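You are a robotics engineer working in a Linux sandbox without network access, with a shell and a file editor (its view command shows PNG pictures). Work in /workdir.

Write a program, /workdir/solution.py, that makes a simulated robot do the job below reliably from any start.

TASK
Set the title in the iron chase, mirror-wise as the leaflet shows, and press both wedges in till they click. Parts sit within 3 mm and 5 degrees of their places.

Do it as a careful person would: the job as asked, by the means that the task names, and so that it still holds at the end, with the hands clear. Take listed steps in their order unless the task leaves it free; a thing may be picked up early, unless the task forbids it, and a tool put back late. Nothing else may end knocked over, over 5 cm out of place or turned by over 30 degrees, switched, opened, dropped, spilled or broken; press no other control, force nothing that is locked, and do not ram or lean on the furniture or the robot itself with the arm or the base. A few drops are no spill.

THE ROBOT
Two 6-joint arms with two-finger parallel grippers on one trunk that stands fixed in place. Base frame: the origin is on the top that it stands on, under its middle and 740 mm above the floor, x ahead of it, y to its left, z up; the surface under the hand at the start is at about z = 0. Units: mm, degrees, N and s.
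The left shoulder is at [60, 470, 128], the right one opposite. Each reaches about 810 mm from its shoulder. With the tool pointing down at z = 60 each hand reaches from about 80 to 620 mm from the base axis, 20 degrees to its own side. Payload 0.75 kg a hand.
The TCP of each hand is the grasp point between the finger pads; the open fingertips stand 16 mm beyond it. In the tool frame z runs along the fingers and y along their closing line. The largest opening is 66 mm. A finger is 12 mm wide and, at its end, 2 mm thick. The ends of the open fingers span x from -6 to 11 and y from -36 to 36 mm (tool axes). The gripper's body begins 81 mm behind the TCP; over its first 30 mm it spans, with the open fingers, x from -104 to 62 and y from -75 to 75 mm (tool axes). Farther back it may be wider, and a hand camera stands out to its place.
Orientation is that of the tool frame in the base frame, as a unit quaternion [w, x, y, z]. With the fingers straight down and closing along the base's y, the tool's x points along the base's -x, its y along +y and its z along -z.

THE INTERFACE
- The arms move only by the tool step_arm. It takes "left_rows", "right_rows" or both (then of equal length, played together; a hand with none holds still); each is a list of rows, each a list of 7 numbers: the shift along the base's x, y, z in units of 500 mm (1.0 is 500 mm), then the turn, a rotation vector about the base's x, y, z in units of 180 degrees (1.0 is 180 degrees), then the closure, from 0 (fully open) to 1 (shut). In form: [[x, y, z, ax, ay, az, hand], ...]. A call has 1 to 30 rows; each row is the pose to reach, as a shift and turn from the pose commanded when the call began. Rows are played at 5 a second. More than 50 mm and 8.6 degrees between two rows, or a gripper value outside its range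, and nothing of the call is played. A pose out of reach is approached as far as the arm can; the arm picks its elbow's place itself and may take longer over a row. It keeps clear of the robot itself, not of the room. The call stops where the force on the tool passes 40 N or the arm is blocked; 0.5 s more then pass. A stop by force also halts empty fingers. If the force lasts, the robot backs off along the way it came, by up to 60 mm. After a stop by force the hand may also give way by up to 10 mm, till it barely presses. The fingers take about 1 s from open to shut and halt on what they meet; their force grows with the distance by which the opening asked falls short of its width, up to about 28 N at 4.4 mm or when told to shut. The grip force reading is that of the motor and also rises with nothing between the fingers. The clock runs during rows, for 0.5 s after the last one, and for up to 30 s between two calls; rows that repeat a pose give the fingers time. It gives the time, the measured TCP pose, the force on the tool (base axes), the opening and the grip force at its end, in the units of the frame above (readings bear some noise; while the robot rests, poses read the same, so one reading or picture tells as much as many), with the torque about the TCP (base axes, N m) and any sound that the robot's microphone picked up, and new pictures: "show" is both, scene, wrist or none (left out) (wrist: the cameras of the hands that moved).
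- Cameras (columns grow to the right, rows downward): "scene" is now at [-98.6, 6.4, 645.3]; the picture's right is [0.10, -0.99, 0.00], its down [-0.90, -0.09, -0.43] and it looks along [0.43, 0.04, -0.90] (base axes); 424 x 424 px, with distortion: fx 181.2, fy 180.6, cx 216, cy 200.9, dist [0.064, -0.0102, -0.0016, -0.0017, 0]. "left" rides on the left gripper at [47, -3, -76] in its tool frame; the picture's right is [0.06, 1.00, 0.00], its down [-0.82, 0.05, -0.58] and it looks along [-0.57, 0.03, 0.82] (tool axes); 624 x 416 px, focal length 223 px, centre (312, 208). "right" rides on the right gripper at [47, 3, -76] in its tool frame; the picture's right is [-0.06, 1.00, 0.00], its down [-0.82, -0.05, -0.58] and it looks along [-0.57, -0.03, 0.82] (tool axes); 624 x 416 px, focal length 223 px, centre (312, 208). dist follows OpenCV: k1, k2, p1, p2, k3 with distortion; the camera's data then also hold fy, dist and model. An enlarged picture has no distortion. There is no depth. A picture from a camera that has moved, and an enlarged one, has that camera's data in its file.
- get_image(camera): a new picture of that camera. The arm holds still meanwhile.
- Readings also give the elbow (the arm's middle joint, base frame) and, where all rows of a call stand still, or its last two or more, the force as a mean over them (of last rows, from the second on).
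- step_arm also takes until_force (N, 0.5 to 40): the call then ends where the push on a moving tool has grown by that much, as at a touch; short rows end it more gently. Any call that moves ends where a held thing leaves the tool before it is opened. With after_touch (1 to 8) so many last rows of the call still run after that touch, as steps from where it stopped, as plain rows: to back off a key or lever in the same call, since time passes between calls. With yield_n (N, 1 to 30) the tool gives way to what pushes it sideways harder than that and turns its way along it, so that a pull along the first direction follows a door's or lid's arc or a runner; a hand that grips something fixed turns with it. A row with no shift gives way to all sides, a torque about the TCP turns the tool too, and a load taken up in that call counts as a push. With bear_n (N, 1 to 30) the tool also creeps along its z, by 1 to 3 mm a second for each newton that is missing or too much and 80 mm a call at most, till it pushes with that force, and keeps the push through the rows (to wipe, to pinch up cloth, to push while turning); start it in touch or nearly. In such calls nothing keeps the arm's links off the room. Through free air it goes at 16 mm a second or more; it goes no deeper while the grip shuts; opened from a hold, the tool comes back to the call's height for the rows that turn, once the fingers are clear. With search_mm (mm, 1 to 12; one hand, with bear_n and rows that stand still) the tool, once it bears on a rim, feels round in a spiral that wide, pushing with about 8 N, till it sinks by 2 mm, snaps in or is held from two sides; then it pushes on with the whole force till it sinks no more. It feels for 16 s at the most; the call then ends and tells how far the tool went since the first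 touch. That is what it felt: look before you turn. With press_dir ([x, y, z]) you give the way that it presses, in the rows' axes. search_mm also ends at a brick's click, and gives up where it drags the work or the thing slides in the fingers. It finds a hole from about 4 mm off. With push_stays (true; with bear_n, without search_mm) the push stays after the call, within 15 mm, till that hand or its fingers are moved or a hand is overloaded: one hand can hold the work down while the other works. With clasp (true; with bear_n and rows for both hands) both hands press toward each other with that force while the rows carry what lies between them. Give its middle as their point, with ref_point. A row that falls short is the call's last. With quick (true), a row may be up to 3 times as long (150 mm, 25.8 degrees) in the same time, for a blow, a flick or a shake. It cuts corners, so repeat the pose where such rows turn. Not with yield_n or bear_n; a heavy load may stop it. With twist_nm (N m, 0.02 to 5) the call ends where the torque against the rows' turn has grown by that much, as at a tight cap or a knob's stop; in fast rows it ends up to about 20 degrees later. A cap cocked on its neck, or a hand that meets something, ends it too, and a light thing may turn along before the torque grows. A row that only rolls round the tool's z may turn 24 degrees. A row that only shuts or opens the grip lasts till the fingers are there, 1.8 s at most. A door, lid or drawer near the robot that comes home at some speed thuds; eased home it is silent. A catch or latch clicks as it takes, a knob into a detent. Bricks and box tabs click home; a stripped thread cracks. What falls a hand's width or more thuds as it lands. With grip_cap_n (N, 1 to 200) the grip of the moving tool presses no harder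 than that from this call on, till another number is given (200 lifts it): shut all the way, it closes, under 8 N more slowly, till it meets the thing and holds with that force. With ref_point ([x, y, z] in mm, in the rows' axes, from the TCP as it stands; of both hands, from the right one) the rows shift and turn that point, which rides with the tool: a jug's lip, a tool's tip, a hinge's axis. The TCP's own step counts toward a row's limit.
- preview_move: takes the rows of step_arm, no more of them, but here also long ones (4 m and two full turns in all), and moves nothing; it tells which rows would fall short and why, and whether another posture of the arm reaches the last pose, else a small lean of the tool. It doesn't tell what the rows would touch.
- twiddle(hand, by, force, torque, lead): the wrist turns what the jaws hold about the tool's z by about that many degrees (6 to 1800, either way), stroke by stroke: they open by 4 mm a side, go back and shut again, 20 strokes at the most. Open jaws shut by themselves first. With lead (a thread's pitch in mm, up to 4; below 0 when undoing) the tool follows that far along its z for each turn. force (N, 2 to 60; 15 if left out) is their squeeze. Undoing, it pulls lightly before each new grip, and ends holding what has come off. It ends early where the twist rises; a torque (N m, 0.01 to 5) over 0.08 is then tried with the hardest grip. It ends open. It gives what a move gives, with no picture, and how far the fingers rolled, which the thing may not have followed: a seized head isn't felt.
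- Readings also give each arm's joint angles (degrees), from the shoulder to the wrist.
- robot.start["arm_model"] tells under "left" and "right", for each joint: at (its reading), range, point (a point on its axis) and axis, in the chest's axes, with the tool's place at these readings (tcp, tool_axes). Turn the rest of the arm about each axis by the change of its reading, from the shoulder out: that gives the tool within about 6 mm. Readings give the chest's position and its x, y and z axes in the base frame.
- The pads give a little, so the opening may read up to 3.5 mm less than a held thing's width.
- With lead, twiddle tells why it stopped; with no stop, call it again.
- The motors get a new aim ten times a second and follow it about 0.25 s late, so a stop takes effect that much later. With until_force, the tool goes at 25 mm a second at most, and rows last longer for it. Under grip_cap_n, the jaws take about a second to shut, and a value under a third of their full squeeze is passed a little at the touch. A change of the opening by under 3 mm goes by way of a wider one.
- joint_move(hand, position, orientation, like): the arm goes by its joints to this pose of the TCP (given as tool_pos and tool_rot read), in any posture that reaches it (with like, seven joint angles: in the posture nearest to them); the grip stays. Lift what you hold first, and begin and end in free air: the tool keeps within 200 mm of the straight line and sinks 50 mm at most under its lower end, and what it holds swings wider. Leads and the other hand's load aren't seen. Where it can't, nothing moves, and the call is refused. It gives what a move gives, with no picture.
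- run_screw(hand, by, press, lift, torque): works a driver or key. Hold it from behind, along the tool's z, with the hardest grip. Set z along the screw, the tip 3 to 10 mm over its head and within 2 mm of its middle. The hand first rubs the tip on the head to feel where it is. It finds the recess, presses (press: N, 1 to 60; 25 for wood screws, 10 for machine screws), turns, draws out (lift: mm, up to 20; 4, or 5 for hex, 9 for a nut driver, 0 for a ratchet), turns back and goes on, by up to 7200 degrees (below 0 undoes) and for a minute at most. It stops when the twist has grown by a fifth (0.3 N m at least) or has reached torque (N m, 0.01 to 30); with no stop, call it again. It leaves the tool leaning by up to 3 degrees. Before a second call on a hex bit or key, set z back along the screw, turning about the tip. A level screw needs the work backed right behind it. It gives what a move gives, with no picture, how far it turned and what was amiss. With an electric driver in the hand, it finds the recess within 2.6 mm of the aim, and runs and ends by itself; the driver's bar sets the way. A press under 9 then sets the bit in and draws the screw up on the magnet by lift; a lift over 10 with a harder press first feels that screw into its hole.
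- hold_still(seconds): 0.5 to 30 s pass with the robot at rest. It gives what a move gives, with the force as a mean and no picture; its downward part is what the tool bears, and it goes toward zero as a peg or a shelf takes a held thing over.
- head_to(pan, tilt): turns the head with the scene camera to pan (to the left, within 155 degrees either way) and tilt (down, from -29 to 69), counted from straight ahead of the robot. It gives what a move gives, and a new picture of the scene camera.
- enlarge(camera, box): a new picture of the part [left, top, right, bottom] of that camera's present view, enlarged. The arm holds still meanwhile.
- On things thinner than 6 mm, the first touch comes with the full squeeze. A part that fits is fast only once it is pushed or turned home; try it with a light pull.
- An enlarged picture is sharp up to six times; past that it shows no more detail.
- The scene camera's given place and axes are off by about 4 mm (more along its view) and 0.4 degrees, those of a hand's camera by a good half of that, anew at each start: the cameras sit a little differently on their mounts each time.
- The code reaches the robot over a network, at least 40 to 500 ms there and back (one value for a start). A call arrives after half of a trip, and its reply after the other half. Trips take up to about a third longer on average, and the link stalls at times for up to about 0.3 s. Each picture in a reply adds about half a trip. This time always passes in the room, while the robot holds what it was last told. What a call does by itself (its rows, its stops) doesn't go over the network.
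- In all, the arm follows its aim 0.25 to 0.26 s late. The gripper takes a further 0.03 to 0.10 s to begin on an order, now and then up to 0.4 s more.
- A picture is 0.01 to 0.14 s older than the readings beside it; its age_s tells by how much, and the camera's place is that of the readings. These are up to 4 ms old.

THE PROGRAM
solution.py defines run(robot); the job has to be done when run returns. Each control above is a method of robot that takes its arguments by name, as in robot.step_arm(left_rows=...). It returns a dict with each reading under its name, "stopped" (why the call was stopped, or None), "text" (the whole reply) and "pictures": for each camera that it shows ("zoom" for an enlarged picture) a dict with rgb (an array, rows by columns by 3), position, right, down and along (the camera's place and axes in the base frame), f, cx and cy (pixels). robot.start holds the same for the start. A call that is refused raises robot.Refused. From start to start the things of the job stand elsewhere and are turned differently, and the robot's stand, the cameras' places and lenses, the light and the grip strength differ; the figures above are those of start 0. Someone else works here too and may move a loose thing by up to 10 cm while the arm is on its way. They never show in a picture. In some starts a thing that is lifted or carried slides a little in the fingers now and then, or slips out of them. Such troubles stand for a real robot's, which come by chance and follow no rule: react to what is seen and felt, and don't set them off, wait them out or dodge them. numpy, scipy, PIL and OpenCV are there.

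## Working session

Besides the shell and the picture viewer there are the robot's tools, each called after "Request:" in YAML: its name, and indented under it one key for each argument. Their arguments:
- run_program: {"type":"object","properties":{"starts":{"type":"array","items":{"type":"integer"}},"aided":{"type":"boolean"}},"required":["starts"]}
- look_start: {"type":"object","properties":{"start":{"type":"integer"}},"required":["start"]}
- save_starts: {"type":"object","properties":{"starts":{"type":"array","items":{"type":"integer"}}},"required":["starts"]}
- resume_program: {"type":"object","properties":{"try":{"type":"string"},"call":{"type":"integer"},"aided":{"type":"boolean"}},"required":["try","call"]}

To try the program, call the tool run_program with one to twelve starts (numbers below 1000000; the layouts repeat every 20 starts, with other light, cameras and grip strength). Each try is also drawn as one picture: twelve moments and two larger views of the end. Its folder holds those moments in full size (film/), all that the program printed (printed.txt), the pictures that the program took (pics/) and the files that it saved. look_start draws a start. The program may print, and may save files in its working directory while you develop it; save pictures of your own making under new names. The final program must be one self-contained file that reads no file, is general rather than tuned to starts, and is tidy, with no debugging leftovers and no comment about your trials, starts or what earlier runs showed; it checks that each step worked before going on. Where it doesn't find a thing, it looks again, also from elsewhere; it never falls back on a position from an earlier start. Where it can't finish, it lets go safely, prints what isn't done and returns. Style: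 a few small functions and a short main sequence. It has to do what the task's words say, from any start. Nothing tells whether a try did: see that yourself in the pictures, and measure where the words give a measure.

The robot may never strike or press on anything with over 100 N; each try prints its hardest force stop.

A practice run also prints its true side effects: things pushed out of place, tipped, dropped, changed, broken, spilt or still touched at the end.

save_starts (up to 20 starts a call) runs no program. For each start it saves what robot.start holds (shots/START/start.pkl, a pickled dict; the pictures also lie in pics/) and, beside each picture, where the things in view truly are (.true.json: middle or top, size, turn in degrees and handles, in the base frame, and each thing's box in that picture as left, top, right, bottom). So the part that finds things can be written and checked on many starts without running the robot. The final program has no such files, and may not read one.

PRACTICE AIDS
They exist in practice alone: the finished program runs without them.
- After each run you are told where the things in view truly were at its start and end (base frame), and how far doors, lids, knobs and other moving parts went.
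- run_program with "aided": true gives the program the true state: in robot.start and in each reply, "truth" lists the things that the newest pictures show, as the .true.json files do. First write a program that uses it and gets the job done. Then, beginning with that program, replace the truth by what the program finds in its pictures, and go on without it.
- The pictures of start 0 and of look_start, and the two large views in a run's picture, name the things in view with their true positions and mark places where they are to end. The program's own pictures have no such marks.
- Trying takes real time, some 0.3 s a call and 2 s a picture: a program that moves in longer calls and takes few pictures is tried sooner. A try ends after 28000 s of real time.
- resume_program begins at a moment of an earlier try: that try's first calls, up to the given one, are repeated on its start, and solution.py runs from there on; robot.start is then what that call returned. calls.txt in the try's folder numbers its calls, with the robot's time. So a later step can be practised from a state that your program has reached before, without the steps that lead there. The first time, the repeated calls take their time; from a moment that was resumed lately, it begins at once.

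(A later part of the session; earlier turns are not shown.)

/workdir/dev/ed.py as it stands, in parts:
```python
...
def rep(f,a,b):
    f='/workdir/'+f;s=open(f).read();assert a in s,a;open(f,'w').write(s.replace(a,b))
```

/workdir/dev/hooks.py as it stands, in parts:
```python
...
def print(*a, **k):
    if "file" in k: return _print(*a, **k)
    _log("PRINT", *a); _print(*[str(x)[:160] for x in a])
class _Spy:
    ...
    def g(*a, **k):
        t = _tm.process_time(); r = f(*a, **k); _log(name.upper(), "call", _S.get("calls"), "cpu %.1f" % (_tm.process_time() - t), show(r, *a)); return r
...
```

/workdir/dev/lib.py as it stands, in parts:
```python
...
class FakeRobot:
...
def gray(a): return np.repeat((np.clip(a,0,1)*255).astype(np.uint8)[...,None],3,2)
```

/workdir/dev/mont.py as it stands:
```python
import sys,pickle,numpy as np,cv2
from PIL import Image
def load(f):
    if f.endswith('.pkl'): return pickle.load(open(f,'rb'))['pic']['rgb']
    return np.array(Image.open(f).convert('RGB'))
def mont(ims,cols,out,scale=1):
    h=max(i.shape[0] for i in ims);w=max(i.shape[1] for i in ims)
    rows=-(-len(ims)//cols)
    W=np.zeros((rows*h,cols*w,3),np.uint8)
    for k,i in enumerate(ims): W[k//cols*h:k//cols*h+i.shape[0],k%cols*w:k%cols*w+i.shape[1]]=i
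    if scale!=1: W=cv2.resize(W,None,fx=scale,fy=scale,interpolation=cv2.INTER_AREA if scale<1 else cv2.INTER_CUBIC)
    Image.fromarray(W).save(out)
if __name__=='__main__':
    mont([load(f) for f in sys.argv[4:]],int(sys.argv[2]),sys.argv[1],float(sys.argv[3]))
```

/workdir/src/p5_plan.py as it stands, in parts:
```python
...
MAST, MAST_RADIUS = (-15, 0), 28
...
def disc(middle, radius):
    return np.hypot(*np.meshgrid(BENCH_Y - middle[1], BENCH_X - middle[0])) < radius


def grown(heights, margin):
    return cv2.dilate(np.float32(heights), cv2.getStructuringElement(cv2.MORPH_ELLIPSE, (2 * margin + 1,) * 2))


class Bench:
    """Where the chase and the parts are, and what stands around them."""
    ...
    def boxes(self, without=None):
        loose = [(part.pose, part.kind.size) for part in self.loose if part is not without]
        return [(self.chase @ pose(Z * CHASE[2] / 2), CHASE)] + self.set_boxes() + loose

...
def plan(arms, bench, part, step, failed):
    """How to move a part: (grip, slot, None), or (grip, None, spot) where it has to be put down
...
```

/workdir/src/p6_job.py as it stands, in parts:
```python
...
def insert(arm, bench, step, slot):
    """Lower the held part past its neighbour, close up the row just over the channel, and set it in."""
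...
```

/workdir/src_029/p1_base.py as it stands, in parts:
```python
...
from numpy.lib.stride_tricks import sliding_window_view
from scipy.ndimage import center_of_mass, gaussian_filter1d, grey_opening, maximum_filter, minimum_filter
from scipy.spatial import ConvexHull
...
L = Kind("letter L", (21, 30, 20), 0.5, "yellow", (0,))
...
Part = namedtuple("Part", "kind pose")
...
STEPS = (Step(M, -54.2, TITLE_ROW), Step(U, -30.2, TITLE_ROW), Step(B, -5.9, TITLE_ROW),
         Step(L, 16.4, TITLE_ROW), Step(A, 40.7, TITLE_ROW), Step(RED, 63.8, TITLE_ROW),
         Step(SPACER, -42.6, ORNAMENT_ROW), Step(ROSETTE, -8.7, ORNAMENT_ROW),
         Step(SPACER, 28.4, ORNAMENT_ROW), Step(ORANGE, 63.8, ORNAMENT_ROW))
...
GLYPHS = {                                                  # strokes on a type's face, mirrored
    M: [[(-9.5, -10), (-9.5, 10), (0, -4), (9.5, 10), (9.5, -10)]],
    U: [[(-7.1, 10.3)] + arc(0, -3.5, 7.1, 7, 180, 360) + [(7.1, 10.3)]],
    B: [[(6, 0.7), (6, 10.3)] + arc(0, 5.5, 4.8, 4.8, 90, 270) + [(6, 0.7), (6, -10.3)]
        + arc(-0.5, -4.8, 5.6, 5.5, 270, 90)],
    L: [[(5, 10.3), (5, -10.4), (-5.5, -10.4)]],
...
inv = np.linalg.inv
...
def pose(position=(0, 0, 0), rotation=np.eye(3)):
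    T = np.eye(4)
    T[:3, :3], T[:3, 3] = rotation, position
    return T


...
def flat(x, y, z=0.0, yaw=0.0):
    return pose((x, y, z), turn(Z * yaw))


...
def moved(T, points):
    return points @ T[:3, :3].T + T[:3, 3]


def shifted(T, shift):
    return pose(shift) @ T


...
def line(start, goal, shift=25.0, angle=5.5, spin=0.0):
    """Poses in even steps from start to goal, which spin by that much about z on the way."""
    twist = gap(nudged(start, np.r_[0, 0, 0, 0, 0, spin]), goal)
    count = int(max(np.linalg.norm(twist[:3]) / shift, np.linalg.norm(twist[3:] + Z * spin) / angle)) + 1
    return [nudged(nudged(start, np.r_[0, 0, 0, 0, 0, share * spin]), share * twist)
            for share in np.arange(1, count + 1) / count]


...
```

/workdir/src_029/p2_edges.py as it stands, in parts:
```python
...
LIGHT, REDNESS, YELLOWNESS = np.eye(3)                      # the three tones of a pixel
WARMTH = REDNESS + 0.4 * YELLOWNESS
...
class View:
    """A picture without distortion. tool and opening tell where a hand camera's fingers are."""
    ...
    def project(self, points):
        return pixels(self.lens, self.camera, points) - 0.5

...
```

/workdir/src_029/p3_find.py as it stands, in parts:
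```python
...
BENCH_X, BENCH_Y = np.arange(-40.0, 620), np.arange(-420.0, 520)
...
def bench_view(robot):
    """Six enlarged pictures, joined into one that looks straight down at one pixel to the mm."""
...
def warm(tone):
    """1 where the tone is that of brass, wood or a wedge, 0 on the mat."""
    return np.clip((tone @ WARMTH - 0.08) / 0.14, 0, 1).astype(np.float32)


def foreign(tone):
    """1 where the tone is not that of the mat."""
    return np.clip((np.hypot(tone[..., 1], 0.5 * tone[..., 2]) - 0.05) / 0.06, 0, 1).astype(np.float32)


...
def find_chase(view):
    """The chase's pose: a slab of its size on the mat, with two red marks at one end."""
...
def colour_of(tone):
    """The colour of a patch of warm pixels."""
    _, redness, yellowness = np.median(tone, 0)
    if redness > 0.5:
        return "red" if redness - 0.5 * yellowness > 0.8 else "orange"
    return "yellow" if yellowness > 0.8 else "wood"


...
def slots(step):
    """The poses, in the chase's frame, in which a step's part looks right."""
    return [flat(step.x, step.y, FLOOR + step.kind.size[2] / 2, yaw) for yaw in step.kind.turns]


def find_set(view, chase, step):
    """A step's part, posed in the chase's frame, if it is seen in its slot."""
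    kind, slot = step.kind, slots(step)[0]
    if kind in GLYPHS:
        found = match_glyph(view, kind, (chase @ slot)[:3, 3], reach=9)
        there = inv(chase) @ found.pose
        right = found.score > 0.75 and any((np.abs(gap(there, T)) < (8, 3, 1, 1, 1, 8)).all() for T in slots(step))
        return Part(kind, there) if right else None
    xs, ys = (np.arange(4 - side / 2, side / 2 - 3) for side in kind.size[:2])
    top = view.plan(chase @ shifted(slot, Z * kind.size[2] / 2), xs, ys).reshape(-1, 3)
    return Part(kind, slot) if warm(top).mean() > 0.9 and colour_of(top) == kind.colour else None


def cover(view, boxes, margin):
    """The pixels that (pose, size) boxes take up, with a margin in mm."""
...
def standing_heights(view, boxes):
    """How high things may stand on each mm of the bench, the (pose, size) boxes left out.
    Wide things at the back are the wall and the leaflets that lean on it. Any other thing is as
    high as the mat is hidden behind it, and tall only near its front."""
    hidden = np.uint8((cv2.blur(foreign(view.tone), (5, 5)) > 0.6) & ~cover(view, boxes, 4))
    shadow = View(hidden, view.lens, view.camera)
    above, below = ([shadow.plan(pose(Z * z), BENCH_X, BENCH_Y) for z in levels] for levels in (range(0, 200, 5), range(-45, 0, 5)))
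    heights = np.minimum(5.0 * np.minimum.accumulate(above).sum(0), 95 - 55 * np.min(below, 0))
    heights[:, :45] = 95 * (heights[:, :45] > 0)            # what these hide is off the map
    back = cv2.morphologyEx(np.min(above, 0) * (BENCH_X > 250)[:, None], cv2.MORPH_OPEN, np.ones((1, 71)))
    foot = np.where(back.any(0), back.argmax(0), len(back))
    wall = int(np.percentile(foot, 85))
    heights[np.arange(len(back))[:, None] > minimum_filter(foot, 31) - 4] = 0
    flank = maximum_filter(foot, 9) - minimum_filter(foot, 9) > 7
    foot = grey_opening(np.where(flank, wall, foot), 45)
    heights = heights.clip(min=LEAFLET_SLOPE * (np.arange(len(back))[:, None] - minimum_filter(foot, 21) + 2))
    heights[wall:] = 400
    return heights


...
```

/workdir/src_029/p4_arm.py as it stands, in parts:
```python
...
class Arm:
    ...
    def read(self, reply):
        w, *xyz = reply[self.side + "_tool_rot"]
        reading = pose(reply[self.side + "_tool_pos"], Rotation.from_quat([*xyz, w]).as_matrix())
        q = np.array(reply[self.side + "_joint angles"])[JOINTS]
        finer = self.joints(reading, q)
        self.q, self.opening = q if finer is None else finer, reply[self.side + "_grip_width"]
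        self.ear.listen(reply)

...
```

```bash
cd /workdir; tail -32 runs/029_start101/log.txt | grep -v preview | cut -c1-190; echo; grep -n -B14 -A22 "REPLY.*stopped" runs/029_start109/log.txt | grep -v preview | cut -c1-220
```

```text
 429.3 INSERT call 248 cpu 2.3 ('true [ 0.1 -0.3  0. ]', 'err', array([ 0.1, -0.8,  0.7,  0.2, -0.5,  0.7]))
 429.3 CHOOSE call 248 cpu 1.3 ('orange wedge', 'left', 180, 12, 'margin', 8, array([247.2, 178.9]), 'direct')
 439.6   move left n 26 to [252.1 174.   74.6] miss [-0.9 -0.8 -1.1  0.   0.1 -0. ]  trim [-0.26, 0.32] w 34.8
 439.6   fit 84 orange wedge  sup 1.00 doubt [0.2 0.2 1.1] chg [ 1.7  0.9  4.1 -0.1 -0.3 -2.2]
 441.2   move left n 2 to [252.  174.5  51.9] miss [ 0.1  1.4 -1.2  0.3 -0.2  0.1]  trim [-0.27, 0.24] w 34.8
 442.7   move left n 3 to [252.  174.5  29.9] miss [-0.1  1.3 -0.8  0.3 -0.2 -0.1]  trim [-0.26, 0.18] w 34.8
 442.7   fit 85 orange wedge  sup 1.00 doubt [0.1 0.1 0.5] chg [ 0.1  0.1 -1.4 -0.  -0.1 -0. ]
 446.1   move left n 5 to [252.  174.6  74.8] miss [-0.9 -0.2  1.5 -0.1  0.   0.2]  trim [-0.18, 0.17] w 21.1
 446.1   fit 86 orange wedge held sup 1.00 doubt [0.1 0.1 0.7] chg [ 0.3 -0.1 -0.4  0.2  0.2  0. ]
 446.1 PICK call 258 cpu 1.3 ('held', array([-1.7,  0.2,  0.5,  0. ,  0.2, -0. ]), 'err', array([ 0.1, -0.5,  0.9,  0.6, -0.6,  1.3]))
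 453.7   move left n 26 to [276.  -67.2  83.3] miss [ 0.9  1.3  2.9 -0.4 -0.   0.1]  trim [0.38, -0.39] w 21.1
 453.7   fit 87 orange wedge held sup 1.00 doubt [0.2 0.1 0.6] chg [ 0.4  0.2 -0.3  0.  -2.1  0. ]
 453.7   fit 88 chase  sup 0.88 doubt [0.2 0.2 0.7] chg [-2.7 -1.4 -4.4 -0.1  0.3  0.6]
 453.7 SEE_CHASE call 261 cpu 0.4 est [ 67.2 -26.3  71. ] yaw -0.4 true [ 65.5 -27.1  68. ] yaw -1.0
 455.4   move left n 2 to [283.6 -66.9  71.8] miss [-1.2  0.2  1.5  0.  -0.2 -0.4]  trim [0.48, -0.51] w 21.1
 457.2   move left n 4 to [283.6 -66.9  53.8] miss [-0.1 -2.  -0.7  0.3  0.2 -0.4]  trim [0.26, -0.28] w 21.1
 457.2   fit 89 chase  sup 0.92 doubt [0.1 0.2 0.4] chg [ 0.1  0.1  0.5 -0.   0.   0. ]
 457.2 SEE_CHASE call 264 cpu 0.2 est [ 71.4 -30.3  32.8] yaw -0.5 true [ 70.5 -31.2  30. ] yaw -1.0
 459.0   move left n 3 to [275.7 -67.1  53.8] miss [ 0.8  0.5 -4.1  0.3 -0.1 -0.1] touch trim [0.26, -0.28] w 21.1
 460.1   move left n 1 to [275.7 -67.1  53.8] miss [ 0.9  0.7 -2.   0.3 -0.1  0.2]  trim [0.18, -0.24] w 21.1
 461.2   move left n 1 to [275.7 -67.1  53.8] miss [-0.2  0.1 -1.8  0.2  0.2  0.1]  trim [0.1, -0.16] w 21.1
 462.3   move left n 1 to [275.7 -67.1  53.8] miss [-0.1  0.6 -3.3  0.   0.2 -0.1]  trim [0.11, -0.37] w 21.1
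 463.3   move left n 1 to [275.7 -67.1  53.8] miss [ 1.4 -0.2  1.4 -0.1 -0.3 -0. ]  trim [0.13, -0.34] w 21.1
 465.3 REPLY step_arm None {'heard': 'snap'}
 465.3   move left n 5 to [275.7 -67.1  35.8] miss [ 1.3  0.3  5.5 -0.  -0.2  0.2] touch trim [0.13, -0.34] w 21.1
 465.3   fit 90 chase  sup 0.83 doubt [0.1 0.3 0.4] chg [ 0.1 -0.   0.1 -0.  -0.   0.2]
 465.3 SEE_CHASE call 271 cpu 0.2 est [ 64.9 -28.1  21.4] yaw 0.0 true [ 63.5 -29.1  19. ] yaw -0.0
 469.3   move left n 4 to [276.3 -66.2  76.5] miss [ 0.2 -0.8 -0.   0.  -0.  -0. ]  trim [0.01, -0.12] w 29.8
 469.3 INSERT call 273 cpu 1.8 ('true [-0.3 -0.9  0. ]', 'err', array([ 0.1, -0.8,  0.7,  0.3, -0.3,  0.7]))
 478.4   move left n 34 to [270. 440. 240.] miss [-0.4  0.8  2.9 -0.  -0.8  0.1]  trim [0.44, -0.03] w 29.8
 623.2 PRINT Not done: orange wedge
 637.5 PRINT VERDICT ok, worst 1.6 mm

1-   0.0 fingers 1.0 [ 2.7  0.6 -1. ]
2-   1.2 fingers 1.0 [ 5.2  0.6 -3.2]
3-   5.1   move left n 6 to [270. 440. 240.] miss [-0.3 -0.4  2.1 -0.  -0.8 -0.1]  trim [0.38, 0.01] w 66.3
4-  10.0   move right n 17 to [ 270. -440.  240.] miss [ 1.2 -0.8  3.1  0.2 -0.3  0.2]  trim [0.0, 0.42] w 66.0
5-  11.5 enlarge keys ['stopped', 'text', '5.10 times; it has an f, cx and cy of its own', 'truth', 'pictures']
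6-  11.5 CHOOSE call 11 cpu 0.8 ('letter M', 'right', 0, 0, 'margin', 8, array([ 453.7, -315.7]), 'direct')
7:  37.0 REPLY step_arm stopped in row 19 (right hand): the force on the tool passed its limit at 53 N (the readings are from after the stop); the commanded pose is now the measured one {'stops so far': '1, the hardest a
8-  38.1 REPLY joint_move None {'stops so far': '1, the hardest at 53 N'}
9-  38.1 PRINT Looking again: the right arm was stopped
10-  42.8 REPLY step_arm None {'stops so far': '1, the hardest at 53 N'}
11-  42.8   move right n 14 to [ 270. -440.  240.] miss [-2.8 -0.1 -0.6 -0.  -0.5 -0.1]  trim [0.56, -0.11] w 43.0
12-  44.0 REPLY head_to None {'stops so far': '1, the hardest at 53 N'}
13-  44.0 CHOOSE call 22 cpu 0.7 ('letter M', 'right', 180, 0, 'margin', 8, array([ 453.7, -315.7]), 'direct')
14-  61.2 REPLY step_arm None {'stops so far': '1, the hardest at 53 N'}
15-  67.3 REPLY step_arm None {'stops so far': '1, the hardest at 53 N'}
16-  69.6 REPLY step_arm None {'stops so far': '1, the hardest at 53 N'}
17-  69.6   move right n 26 to [ 452.7 -313.4   72.5] miss [-3.   1.7 -2.1 -0.5  0.2  0.3]  trim [0.54, -0.39] w 43.0
18-  69.6   fit 1 letter M  sup 1.00 doubt [0.2 0.1 0.5] chg [-5.   8.3 -0.9 -0.3  0.4 -2. ]
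19-  72.2 REPLY step_arm None {'stops so far': '1, the hardest at 53 N'}
20-  72.2   move right n 3 to [ 452.  -310.9   49.5] miss [-1.1  0.4 -0.2  0.2  0.  -0.3]  trim [0.59, -0.48] w 43.0
21-  74.1 REPLY step_arm None {'stops so far': '1, the hardest at 53 N'}
22-  74.1   move right n 3 to [ 452.  -310.9   27.5] miss [-1.1  1.3 -3.2  0.   0.6  0.1]  trim [0.43, -0.44] w 43.0
23-  74.1   fit 2 letter M  sup 1.00 doubt [0.1 0.1 0.2] chg [ 0.3  0.7  1.   0.1 -0.1 -0.1]
24-  76.2 REPLY step_arm None {'stops so far': '1, the hardest at 53 N'}
25-  76.2   move right n 1 to [ 452.  -310.7   27.6] miss [-0.3 -0.  -0.5  0.1 -0.1  0.1]  trim [0.44, -0.49] w 43.0
26-  77.8 REPLY step_arm None {'stops so far': '1, the hardest at 53 N'}
27-  80.2 REPLY step_arm None {'stops so far': '1, the hardest at 53 N'}
28-  80.2   move right n 5 to [ 452.  -310.7   72.6] miss [ 0.6  0.2 -1.6 -0.   0.3 -0.1]  trim [0.31, -0.4] w 29.4
29-  80.2   fit 3 letter M held sup 1.00 doubt [0.1 0.1 0.3] chg [ 0.2 -0.4  0.2 -0.1  0.   0.1]
```

```bash
cd /workdir; cat dev/sv.py; sed -n 8,16p runs/029_start109/calls.txt | cut -c1-300; cat > dev/h1.py <<'EOF'
from lib import *
ims=[]
for a in sys.argv[2:]:
    s,n=a.split(':');v=bench_view(FakeRobot(f'runs/{sys.argv[1]}_start{s}/survey{n}.pkl'));b=Bench(v)
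    t=v.tone;L=np.exp(t[...,0]);rgb=np.dstack([np.exp(t[...,1]),np.ones_like(L),np.exp(-t[...,2])]);rgb=rgb/rgb.mean(2,keepdims=True)*L[...,None]
    im=(np.clip(rgb*.5,0,1)**.8*255).astype(np.uint8)
    h=cv2.applyColorMap(np.uint8(np.clip(b.standing,0,255)),cv2.COLORMAP_JET)[...,::-1]
    ims+=[im[::-1,::-1].copy(),h[::-1,::-1].copy()]
    print(a,'wall',BENCH_X[(b.standing[:,100:]==400).all(1).argmax()],len(b.set),len(b.loose))
mont(ims,2,'pics/m.png',.8)
EOF
python3 dev/h1.py 029 109:0 101:1
```

```text
"""sv.py run start:survey ... : the bench view with found things"""
from lib import *
ims=[]
for n in sys.argv[2:]:
    st,k=n.split(':');v=bench_view(FakeRobot(f'runs/{sys.argv[1]}_start{st}/survey{k}.pkl'))
    t=v.tone;g=np.exp(t[...,0]);im=np.dstack([np.exp(t[...,1]+t[...,2]*.5),np.exp(t[...,2]*.5),np.exp(-t[...,2]*.5)]);im=im/im.mean(2,keepdims=True)*g[...,None]*120
    im=np.ascontiguousarray(im.clip(0,255).astype(np.uint8))
    b=Bench(v)
    for T,size in b.boxes():
        cv2.polylines(im,[np.int32(cv2.convexHull(np.float32(v.project(moved(T,corners(size))))))],True,(0,255,255),1)
    print(n,[p.kind.name for p in b.loose],len(b.set))
    ims.append(np.ascontiguousarray(im[::-1,::-1]))
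mont(ims,2,'pics/m.png',1 if len(ims)==1 else .75)
8 12.0 s enlarge
9 12.6 s enlarge
10 13.3 s enlarge
11 13.9 s enlarge
12 14.5 s enlarge
13 15.1 s enlarge
14 29.5 s preview_move
15 30.0 s preview_move
16 31.6 s step_arm
109:0 wall 550.0 0 10
101:1 wall 546.0 9 0
```

View /workdir/pics/m.png

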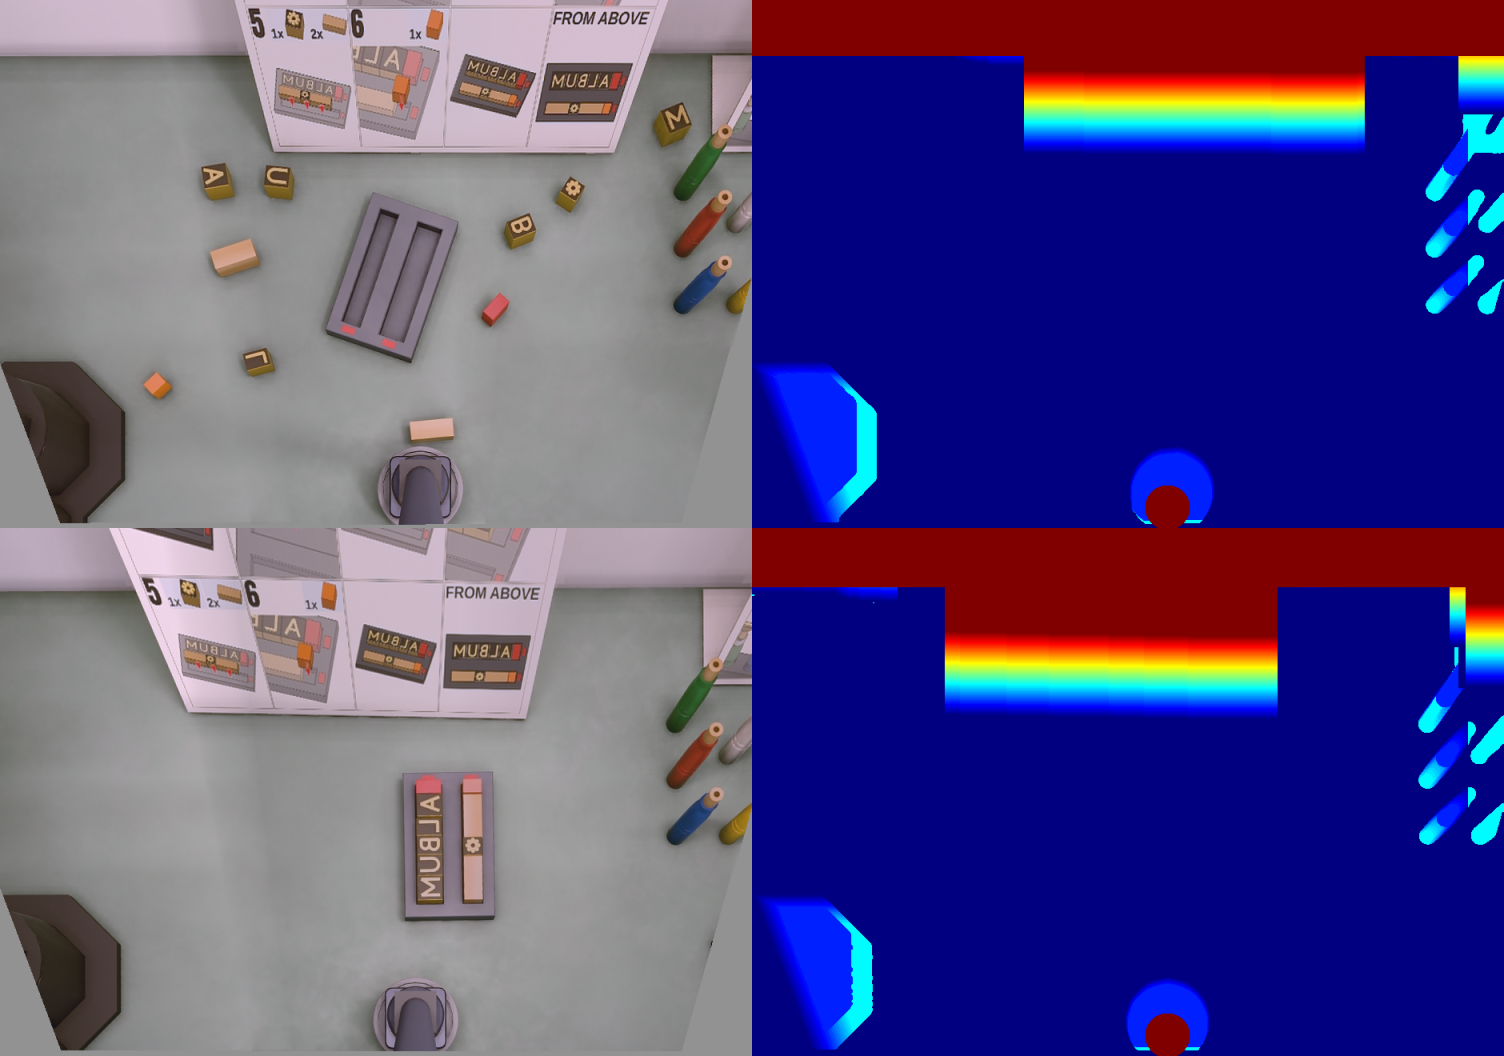

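```bash
cd /workdir; python3 - <<'EOF'
import json,glob
for s in range(20):
    T={}
    for f in glob.glob(f'shots/{s}/pics/*.true.json'):
        for t in json.load(open(f))['things']:
            if 'leaflet' in t['name'] or 'green handle' in t['name']: T[t['name']]=(t['centre'],t['size'],t.get('yaw'))
    print(s,T)
EOF
ls -d runs/*/survey0.pkl | wc -l; python3 - <<'EOF'
import sys;sys.path.insert(0,'/workdir/dev')
from lib import *
v=bench_view(FakeRobot('runs/029_start109/survey0.pkl'));b=Bench(v)
h=np.uint8((cv2.blur(foreign(v.tone), (5, 5)) > 0.6) & ~cover(v, b.boxes(), 4))
mont([gray(h)[::-1,::-1][:330,500:].copy(),gray(v.tone[...,0]*.5+.5)[::-1,::-1][:330,500:].copy()],2,'pics/m.png',1.5)
v=bench_view(FakeRobot('runs/029_start101/survey1.pkl'));c=find_chase(v)
for step in STEPS[5:]:
    kind,slot=step.kind,slots(step)[0]
    xs, ys = (np.arange(4 - side / 2, side / 2 - 3) for side in kind.size[:2])
    top = v.plan(c @ shifted(slot, Z * kind.size[2] / 2), xs, ys).reshape(-1, 3)
    print(kind.name,warm(top).mean(),np.median(top,0),colour_of(top))
EOF
```

```text
0 {'title leaflet': ([476.0, 41.0, 147.0], [420.0, 121.0, 295.0], -90.0), 'green handle': ([375.0, -275.0, 45.0], [24.0, 24.0, 90.0], -90.0)}
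1 {'title leaflet': ([445.0, 70.0, 147.0], [420.0, 121.0, 295.0], -91.0), 'green handle': ([375.0, -325.0, 45.0], [24.0, 24.0, 90.0], -90.0)}
2 {'title leaflet': ([482.0, 0.0, 147.0], [420.0, 121.0, 295.0], -90.0), 'green handle': ([375.0, -325.0, 45.0], [24.0, 24.0, 90.0], -90.0)}
3 {'title leaflet': ([488.0, 26.0, 147.0], [420.0, 121.0, 295.0], -90.0), 'green handle': ([375.0, -325.0, 45.0], [24.0, 24.0, 90.0], -90.0)}
4 {'title leaflet': ([476.0, 5.0, 147.0], [420.0, 121.0, 295.0], -90.0), 'green handle': ([375.0, -325.0, 45.0], [24.0, 24.0, 90.0], -90.0)}
5 {'title leaflet': ([482.0, 0.0, 147.0], [420.0, 121.0, 295.0], -90.0), 'green handle': ([375.0, -325.0, 45.0], [24.0, 24.0, 90.0], -90.0)}
6 {'title leaflet': ([482.0, 0.0, 147.0], [420.0, 121.0, 295.0], -90.0), 'green handle': ([375.0, -325.0, 45.0], [24.0, 24.0, 90.0], -90.0)}
7 {'tool leaflet': ([482.0, -470.0, 147.0], [420.0, 121.0, 295.0], -90.0)}
8 {'title leaflet': ([487.0, 92.0, 147.0], [420.0, 121.0, 295.0], -90.0), 'green handle': ([375.0, -225.0, 45.0], [24.0, 24.0, 90.0], -90.0)}
9 {'title leaflet': ([482.0, -29.0, 147.0], [420.0, 121.0, 295.0], -90.0), 'green handle': ([375.0, -325.0, 45.0], [24.0, 24.0, 90.0], -90.0)}
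10 {'title leaflet': ([416.0, 28.0, 147.0], [420.0, 121.0, 295.0], -94.0), 'green handle': ([325.0, -275.0, 45.0], [24.0, 24.0, 90.0], -90.0)}
11 {'tool leaflet': ([483.0, -520.0, 148.0], [420.0, 121.0, 295.0], -90.0), 'green handle': ([375.0, -275.0, 45.0], [24.0, 24.0, 90.0], -90.0)}
12 {'title leaflet': ([469.0, -34.0, 147.0], [420.0, 121.0, 295.0], -92.0), 'green handle': ([375.0, -325.0, 45.0], [24.0, 24.0, 90.0], -90.0)}
13 {'title leaflet': ([482.0, 0.0, 147.0], [420.0, 121.0, 295.0], -90.0), 'green handle': ([375.0, -325.0, 45.0], [24.0, 24.0, 90.0], -90.0)}
14 {'title leaflet': ([481.0, -7.0, 147.0], [420.0, 121.0, 295.0], -90.0), 'green handle': ([375.0, -325.0, 45.0], [24.0, 24.0, 90.0], -90.0)}
15 {'green handle': ([375.0, -225.0, 45.0], [24.0, 24.0, 90.0], -90.0), 'title leaflet': ([482.0, 100.0, 147.0], [420.0, 121.0, 295.0], -90.0)}
16 {'title leaflet': ([425.0, 43.0, 147.0], [420.0, 121.0, 295.0], -90.0), 'green handle': ([325.0, -275.0, 45.0], [24.0, 24.0, 90.0], -90.0)}
17 {'title leaflet': ([459.0, 44.0, 147.0], [420.0, 121.0, 295.0], -83.0), 'green handle': ([375.0, -325.0, 45.0], [24.0, 24.0, 90.0], -90.0)}
18 {'title leaflet': ([470.0, 5.0, 147.0], [420.0, 121.0, 295.0], -89.0), 'green handle': ([375.0, -325.0, 45.0], [24.0, 24.0, 90.0], -90.0)}
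19 {'title leaflet': ([482.0, 100.0, 147.0], [420.0, 121.0, 295.0], -90.0), 'green handle': ([375.0, -225.0, 45.0], [24.0, 24.0, 90.0], -90.0)}
65
red wedge 1.0 [-0.03  0.9  -0.12] red
spacer 1.0 [0.19 0.27 0.04] wood
rosette 0.99991274 [0.2  0.22 0.14] wood
spacer 1.0 [0.16 0.32 0.11] wood
orange wedge 1.0 [0.12 0.49 0.01] wood
```

View /workdir/pics/m.png

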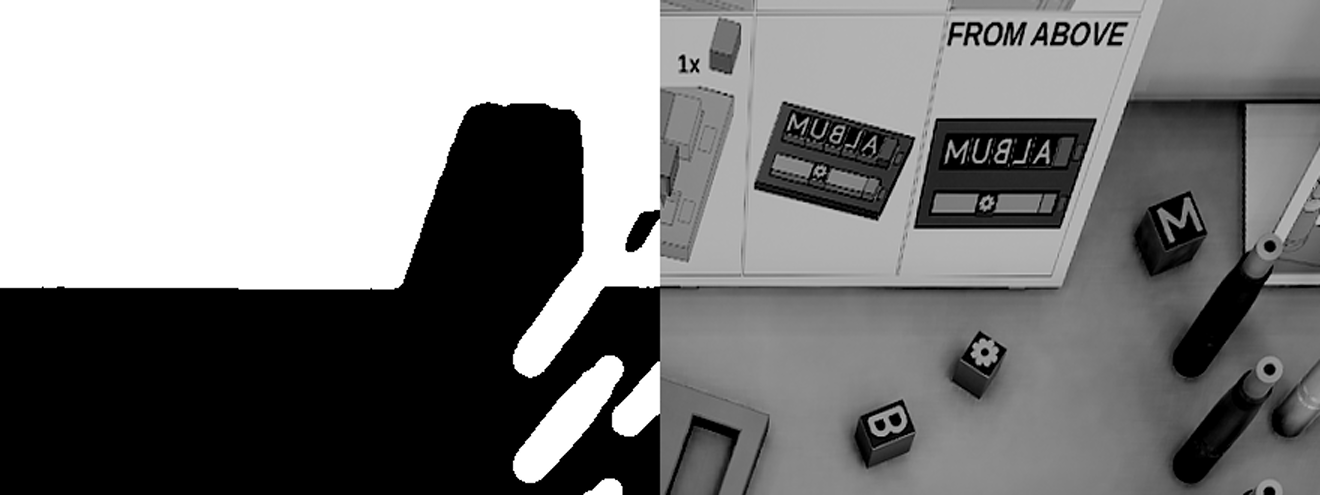

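```bash
cd /workdir; export OMP_NUM_THREADS=1 OPENBLAS_NUM_THREADS=1; cat > dev/c1.py <<'EOF'
from lib import *
from multiprocessing import Pool
def one(f):
    try: v=bench_view(FakeRobot(f));b=Bench(v)
    except Exception as e: return f,None,None,None
    out=[]
    for p in b.loose:
        if p.kind in GLYPHS: continue
        u,w=np.int32(v.project(p.pose[:3,3]));near=np.s_[w-7:w+8,u-7:u+8]
        out.append((p.kind.name,'loose',np.median(v.tone[near].reshape(-1,3),0)))
    for step in STEPS:
        if step.kind in GLYPHS: continue
        kind,slot=step.kind,slots(step)[0]
        xs, ys = (np.arange(4 - side / 2, side / 2 - 3) for side in kind.size[:2])
        top = v.plan(b.chase @ shifted(slot, Z * kind.size[2] / 2), xs, ys).reshape(-1, 3)
        out.append((kind.name,'set' if step in b.set else 'empty',np.median(top,0)))
    return f,out,(np.float16(v.tone),v.lens,v.camera,b.boxes()),b.standing
if __name__=='__main__':
    fs=sorted(glob.glob('runs/02[34579]_start*/survey*.pkl'));fs=[f for f in fs if int(f.split('survey')[1][:-4])<4]
    R=[r for r in Pool(2).map(one,fs) if r[1]]
    pickle.dump(R,open('/tmp/c1.pkl','wb'));print(len(R))
    from collections import defaultdict
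    D=defaultdict(list)
    for f,out,_,_ in R:
        for k,s,t in out: D[k,s].append((*t,f[5:]))
    for k,v in sorted(D.items()):
        a=np.array([x[:3] for x in v]);print(k,len(v),'red',np.percentile(a[:,1],[0,2,10,50,90,98,100]),'yel',np.percentile(a[:,2],[0,10,50,90,100]))
    im=np.full((700,900,3),255,np.uint8);col={'spacer':(150,100,0),'orange wedge':(255,140,0),'red wedge':(255,0,0)}
    for (k,s),v in D.items():
        for l,r,y,f in v: cv2.circle(im,(int(50+r*500),int(550-y*400)),3,col[k] if s!='empty' else (0,0,255),-1 if s=='set' else 1)
    for r in (0,.5,1): cv2.line(im,(int(50+r*500),0),(int(50+r*500),700),(200,200,200))
    for y in (0,.5,1): cv2.line(im,(0,int(550-y*400)),(900,int(550-y*400)),(200,200,200))
    Image.fromarray(im).save('pics/m.png')
EOF
time python3 dev/c1.py
```

```text
Still running in the background as job /tmp/bash_jobs.1000/c7ebe88b3de6 (pid 8811).
```

View /workdir/pics/m.png

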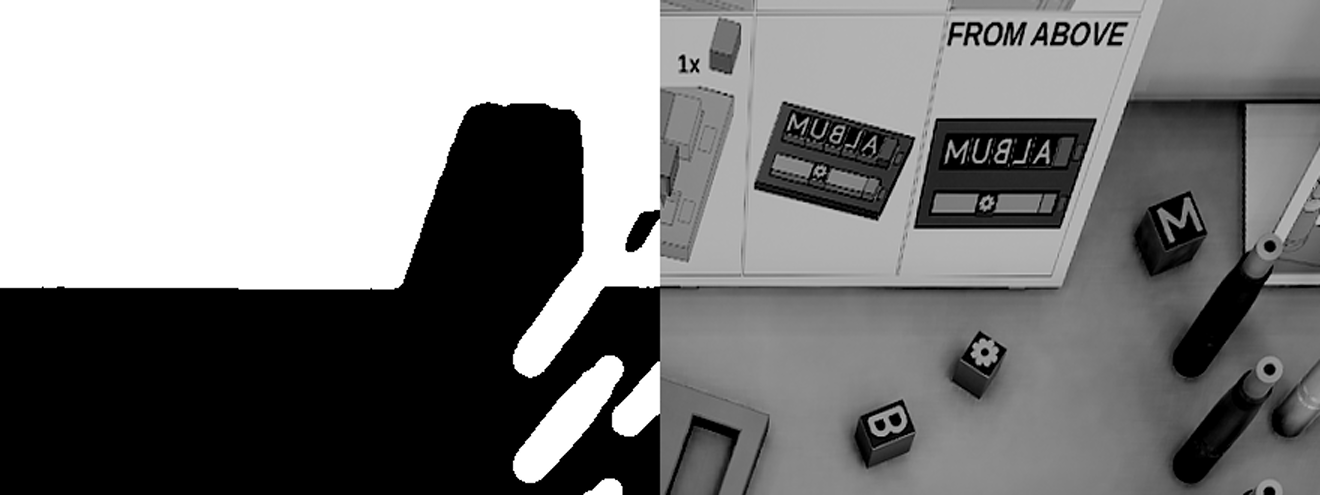

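```bash
cat /tmp/bash_jobs.1000/c7ebe88b3de6/stdout /tmp/bash_jobs.1000/c7ebe88b3de6/stderr
```

```text
151
('orange wedge', 'empty') 132 red [0.13 0.13 0.15 0.18 0.24 0.43 0.49] yel [-0.19 -0.16 -0.12 -0.03  0.03]
('orange wedge', 'loose') 129 red [0.51 0.55 0.59 0.69 0.74 0.76 0.77] yel [0.06 0.23 0.57 1.12 1.57]
('orange wedge', 'set') 19 red [0.56 0.57 0.6  0.67 0.72 0.74 0.75] yel [0.12 0.21 0.47 0.78 1.31]
('red wedge', 'empty') 98 red [0.13 0.14 0.14 0.17 0.21 0.25 0.26] yel [-0.19 -0.15 -0.14 -0.07 -0.01]
('red wedge', 'loose') 98 red [0.93 0.97 1.04 1.22 1.37 1.41 1.45] yel [-0.13 -0.04  0.07  0.26  0.38]
('red wedge', 'set') 53 red [0.9  0.9  1.06 1.26 1.43 1.48 1.49] yel [-0.12 -0.02  0.11  0.28  0.3 ]
('spacer', 'empty') 223 red [0.12 0.13 0.13 0.15 0.18 0.19 0.2 ] yel [-0.19 -0.16 -0.14 -0.11 -0.02]
('spacer', 'loose') 215 red [0.29 0.3  0.31 0.35 0.39 0.42 0.42] yel [0.06 0.15 0.25 0.36 0.45]
('spacer', 'set') 79 red [0.27 0.27 0.32 0.36 0.38 0.38 0.39] yel [0.04 0.13 0.27 0.32 0.37]

real	16m29.295s
user	29m15.147s
sys	1m44.724s
```

View /workdir/pics/m.png

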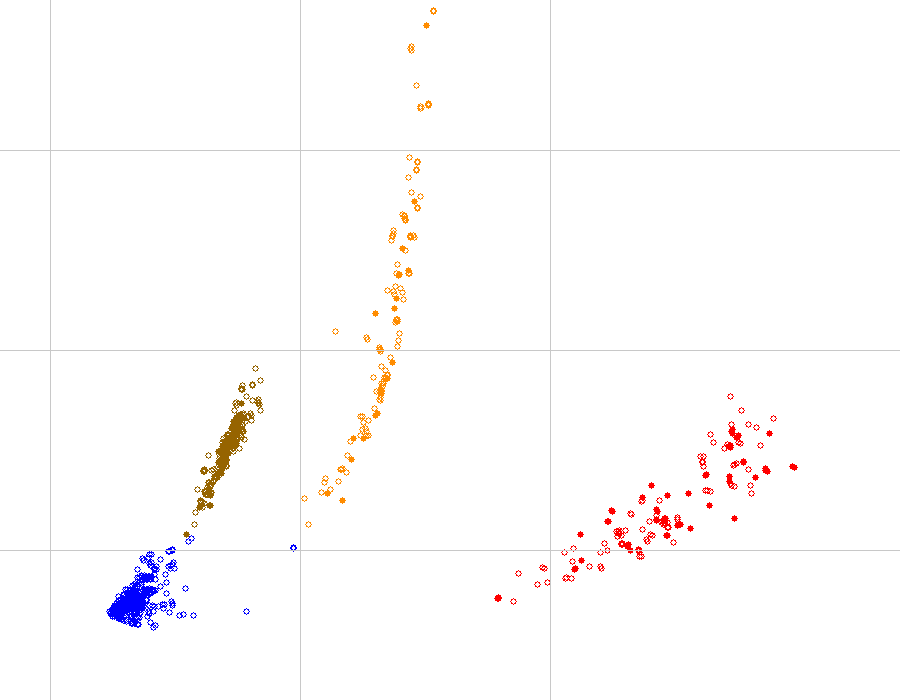

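```bash
cd /workdir; export OMP_NUM_THREADS=1 OPENBLAS_NUM_THREADS=1; cat > dev/c2.py <<'EOF'
from lib import *
R=pickle.load(open('/tmp/c1.pkl','rb'))
from collections import defaultdict
D=defaultdict(list)
for f,out,_,_ in R:
    for k,s,t in out:
        D[k,s].append(t)
        if s=='empty' and t[1]>.27: print(f,k,t)
for k,v in sorted(D.items()):
    a=np.array(v);print(k,'light',np.percentile(a[:,0],[0,2,50,98,100]),'warmth',np.percentile(a@WARMTH,[0,2,50,98,100]))
# holes in the hidden mask
ims=[]
for f,out,(tone,lens,cam,boxes),st in R:
    if not f.endswith('survey0.pkl'): continue
    v=View(np.float32(tone),lens,cam)
    h=np.uint8((cv2.blur(foreign(v.tone), (5, 5)) > 0.6) & ~cover(v, boxes, 4))
    n,lab,stats,cen=cv2.connectedComponentsWithStats(1-h);o=np.argsort(-stats[1:,4])+1
    print(f[5:-12],[(int(stats[i,4]),int(cen[i,1]-40),int(cen[i,0]-420)) for i in o[1:] if stats[i,4]>150])
EOF
python3 dev/c2.py
```

```text
runs/023_start1/survey1.pkl orange wedge [-0.72  0.29 -0.16]
runs/023_start1/survey2.pkl orange wedge [-0.84  0.39 -0.15]
runs/023_start4/survey1.pkl orange wedge [-0.92  0.28  0.03]
runs/023_start4/survey2.pkl orange wedge [-0.92  0.28  0.02]
runs/029_start101/survey0.pkl orange wedge [-1.03  0.27 -0.1 ]
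runs/029_start101/survey1.pkl orange wedge [0.12 0.49 0.01]
runs/029_start101/survey2.pkl orange wedge [0.12 0.49 0.  ]
runs/029_start101/survey3.pkl orange wedge [0.12 0.49 0.01]
('orange wedge', 'empty') light [-1.11 -1.02 -0.71 -0.13  0.12] warmth [0.07 0.07 0.13 0.39 0.49]
('orange wedge', 'loose') light [-0.17 -0.02  0.11  0.26  0.27] warmth [0.54 0.61 0.92 1.33 1.37]
('orange wedge', 'set') light [0.03 0.04 0.14 0.19 0.19] warmth [0.61 0.62 0.87 1.21 1.28]
('red wedge', 'empty') light [-1.04 -0.97 -0.65 -0.24 -0.21] warmth [0.07 0.07 0.11 0.23 0.23]
('red wedge', 'loose') light [-0.28 -0.26 -0.11 -0.02 -0.  ] warmth [0.88 0.94 1.25 1.53 1.58]
('red wedge', 'set') light [-0.34 -0.34 -0.12 -0.    0.  ] warmth [0.85 0.85 1.29 1.57 1.57]
('spacer', 'empty') light [-0.92 -0.86 -0.51 -0.24 -0.21] warmth [0.06 0.06 0.1  0.16 0.18]
('spacer', 'loose') light [0.06 0.08 0.24 0.36 0.37] warmth [0.31 0.35 0.45 0.57 0.59]
('spacer', 'set') light [0.07 0.1  0.22 0.35 0.37] warmth [0.29 0.29 0.46 0.52 0.53]
023_start1 [(326, 459, -396)]
023_start10 [(301, 413, -353)]
023_start2 [(302, 460, -395)]
023_start3 [(320, 453, -392)]
023_start4 [(305, 463, -398)]
023_start5 [(334, 457, -391)]
023_start6 [(317, 464, -387)]
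023_start7 [(346, 297, -408), (344, 462, -292)]
023_start8 [(311, 463, -297)]
023_start9 [(320, 459, -396)]
024_start10 [(301, 413, -353)]
024_start11 [(276, 450, -336)]
024_start12 [(359, 462, -397)]
024_start13 [(326, 464, -385)]
024_start14 [(342, 454, -402)]
024_start15 [(328, 461, -282)]
024_start16 []
024_start17 [(358, 474, -402)]
024_start18 [(362, 461, -404)]
024_start19 [(338, 455, -285)]
024_start5 [(331, 457, -391)]
024_start8 [(311, 462, -297)]
025_start31 [(315, 459, -342)]
025_start32 [(348, 469, -396)]
025_start36 [(316, 407, -333)]
025_start39 [(314, 449, -294)]
027_start51 [(315, 460, -340)]
027_start53 [(337, 454, -392)]
027_start55 [(357, 453, -287)]
027_start56 [(313, 412, -348)]
027_start57 [(341, 454, -402)]
027_start59 [(337, 456, -285)]
027_start72 [(342, 469, -398)]
027_start74 [(327, 451, -398)]
029_start100 []
029_start101 [(345, 459, -396)]
029_start103 [(294, 448, -399)]
029_start104 [(266, 458, -396)]
029_start105 [(345, 460, -395)]
029_start106 [(347, 460, -400)]
029_start108 [(314, 458, -291)]
029_start109 [(341, 466, -408)]
029_start110 []
029_start111 [(253, 472, -347)]
```

```bash
cd /workdir; export OMP_NUM_THREADS=1 OPENBLAS_NUM_THREADS=1; cat > /tmp/e.py <<'EOF'
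exec(open('dev/ed.py').read())
rep('src/p3_find.py','''    if redness > 0.5:
        return "red" if redness - 0.5 * yellowness > 0.8 else "orange"''','''    if redness > min(0.38 + 0.3 * yellowness, 0.5):
        return "red" if redness - 0.5 * yellowness > 0.72 else "orange"''')
rep('src/p3_find.py','''    return Part(kind, slot) if warm(top).mean() > 0.9 and colour_of(top) == kind.colour else None''',
'''    filled = np.mean(top @ (WARMTH + 0.4 * LIGHT) > 0.2) > 0.85
    return Part(kind, slot) if filled and colour_of(top) == kind.colour else None''')
rep('src/p3_find.py','''    hidden = np.uint8((cv2.blur(foreign(view.tone), (5, 5)) > 0.6) & ~cover(view, boxes, 4))
    shadow = View(hidden, view.lens, view.camera)
''','''    patches = label((cv2.blur(foreign(view.tone), (5, 5)) < 0.6) | cover(view, boxes, 4))[0]
    hidden = (patches == 0) | (np.bincount(patches.ravel())[patches] < 1000)    # small green patches are not the mat
    shadow = View(np.uint8(hidden), view.lens, view.camera)
''')
rep('src/p1_base.py','grey_opening, maximum_filter','grey_opening, label, maximum_filter')
EOF
python3 /tmp/e.py; cat > dev/c3.py <<'EOF'
from lib import *
R=pickle.load(open('/tmp/c1.pkl','rb'))
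def leaf(s):
    T={}
    for f in glob.glob(f'shots/{s}/pics/*.true.json'):
        for t in json.load(open(f))['things']: T[t['name']]=t
    out=[]
    if 'title leaflet' in T: out.append((*T['title leaflet']['centre'][:2],T['title leaflet']['yaw']+90))
    if 'tool leaflet' in T: out.append((*T['tool leaflet']['centre'][:2],0))
    else: g=T['green handle']['centre'];out.append((g[0]+107,g[1]-245,0))
    return out
G=np.stack(np.meshgrid(BENCH_X,BENCH_Y,[0.],indexing='ij'),-1)[:,:,0]
for f,out,(tone,lens,cam,boxes),st in R:
    if not f.endswith('survey0.pkl'): continue
    s=int(f.split('start')[1].split('/')[0])%20
    v=View(np.float32(tone),lens,cam);h=standing_heights(v,boxes);h[disc(MAST,MAST_RADIUS)]=400
    res=[]
    for x,y,a in leaf(s):
        L=moved(inv(flat(x,y,0,a)),G);tr=np.where((np.abs(L[...,1])<210-8)&(L[...,0]<60),(L[...,0]+60-8)*2.45,0).clip(0,250)
        res+=[int(((tr-grown(m,8))>5).sum()) for m in (st,h)]
    if any(res) or (np.abs(h-st)>5).sum()>200: print(f[5:-12],'under old/new',res,'raised',((h-st)>5).sum(),'lowered',((st-h)>5).sum())
EOF
python3 dev/c3.py
```

```text
023_start1 under old/new [0, 0, 0, 0] raised 3961 lowered 423
023_start10 under old/new [0, 0, 213, 0] raised 3691 lowered 318
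023_start2 under old/new [0, 0, 0, 0] raised 4226 lowered 313
023_start3 under old/new [0, 0, 0, 0] raised 3953 lowered 331
023_start4 under old/new [0, 0, 0, 0] raised 3896 lowered 390
023_start5 under old/new [0, 0, 0, 0] raised 3959 lowered 378
023_start6 under old/new [0, 0, 0, 0] raised 3944 lowered 335
023_start7 under old/new [0, 0] raised 4988 lowered 473
023_start8 under old/new [0, 0, 158, 0] raised 4103 lowered 393
023_start9 under old/new [0, 0, 0, 0] raised 4084 lowered 329
024_start10 under old/new [0, 0, 284, 0] raised 3924 lowered 358
024_start11 under old/new [0, 0] raised 4088 lowered 377
024_start12 under old/new [0, 0, 0, 0] raised 4049 lowered 375
024_start13 under old/new [0, 0, 0, 0] raised 3747 lowered 366
024_start14 under old/new [0, 0, 65, 0] raised 3905 lowered 346
024_start15 under old/new [0, 0, 0, 0] raised 4524 lowered 496
024_start17 under old/new [0, 0, 219, 0] raised 4077 lowered 400
024_start18 under old/new [0, 0, 3640, 0] raised 7423 lowered 1875
024_start19 under old/new [0, 0, 0, 0] raised 4693 lowered 510
024_start5 under old/new [0, 0, 0, 0] raised 3942 lowered 350
024_start8 under old/new [0, 0, 156, 0] raised 4179 lowered 408
025_start31 under old/new [0, 0] raised 4498 lowered 421
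025_start32 under old/new [0, 0, 0, 0] raised 3954 lowered 332
025_start36 under old/new [0, 0, 0, 0] raised 3720 lowered 368
025_start39 under old/new [0, 0, 0, 0] raised 4390 lowered 452
027_start51 under old/new [0, 0] raised 10911 lowered 634
027_start53 under old/new [0, 0, 0, 0] raised 3831 lowered 346
027_start55 under old/new [0, 0, 0, 0] raised 4440 lowered 455
027_start56 under old/new [0, 0, 71, 0] raised 4012 lowered 383
027_start57 under old/new [22, 22, 0, 0] raised 3822 lowered 333
027_start59 under old/new [0, 0, 0, 0] raised 4337 lowered 425
027_start72 under old/new [0, 0, 0, 0] raised 3769 lowered 396
027_start74 under old/new [0, 0, 0, 0] raised 4006 lowered 427
029_start100 under old/new [0, 0, 0, 0] raised 2837 lowered 100
029_start101 under old/new [0, 0, 0, 0] raised 4120 lowered 429
029_start103 under old/new [0, 0, 0, 0] raised 3943 lowered 364
029_start104 under old/new [0, 0, 0, 0] raised 4324 lowered 306
029_start105 under old/new [0, 0, 0, 0] raised 4092 lowered 371
029_start106 under old/new [0, 0, 0, 0] raised 4006 lowered 333
029_start108 under old/new [0, 0, 0, 0] raised 4464 lowered 575
029_start109 under old/new [0, 0, 3692, 0] raised 7087 lowered 1875
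029_start110 under old/new [0, 0, 0, 0] raised 3435 lowered 230
029_start111 under old/new [156, 0] raised 10091 lowered 456
```

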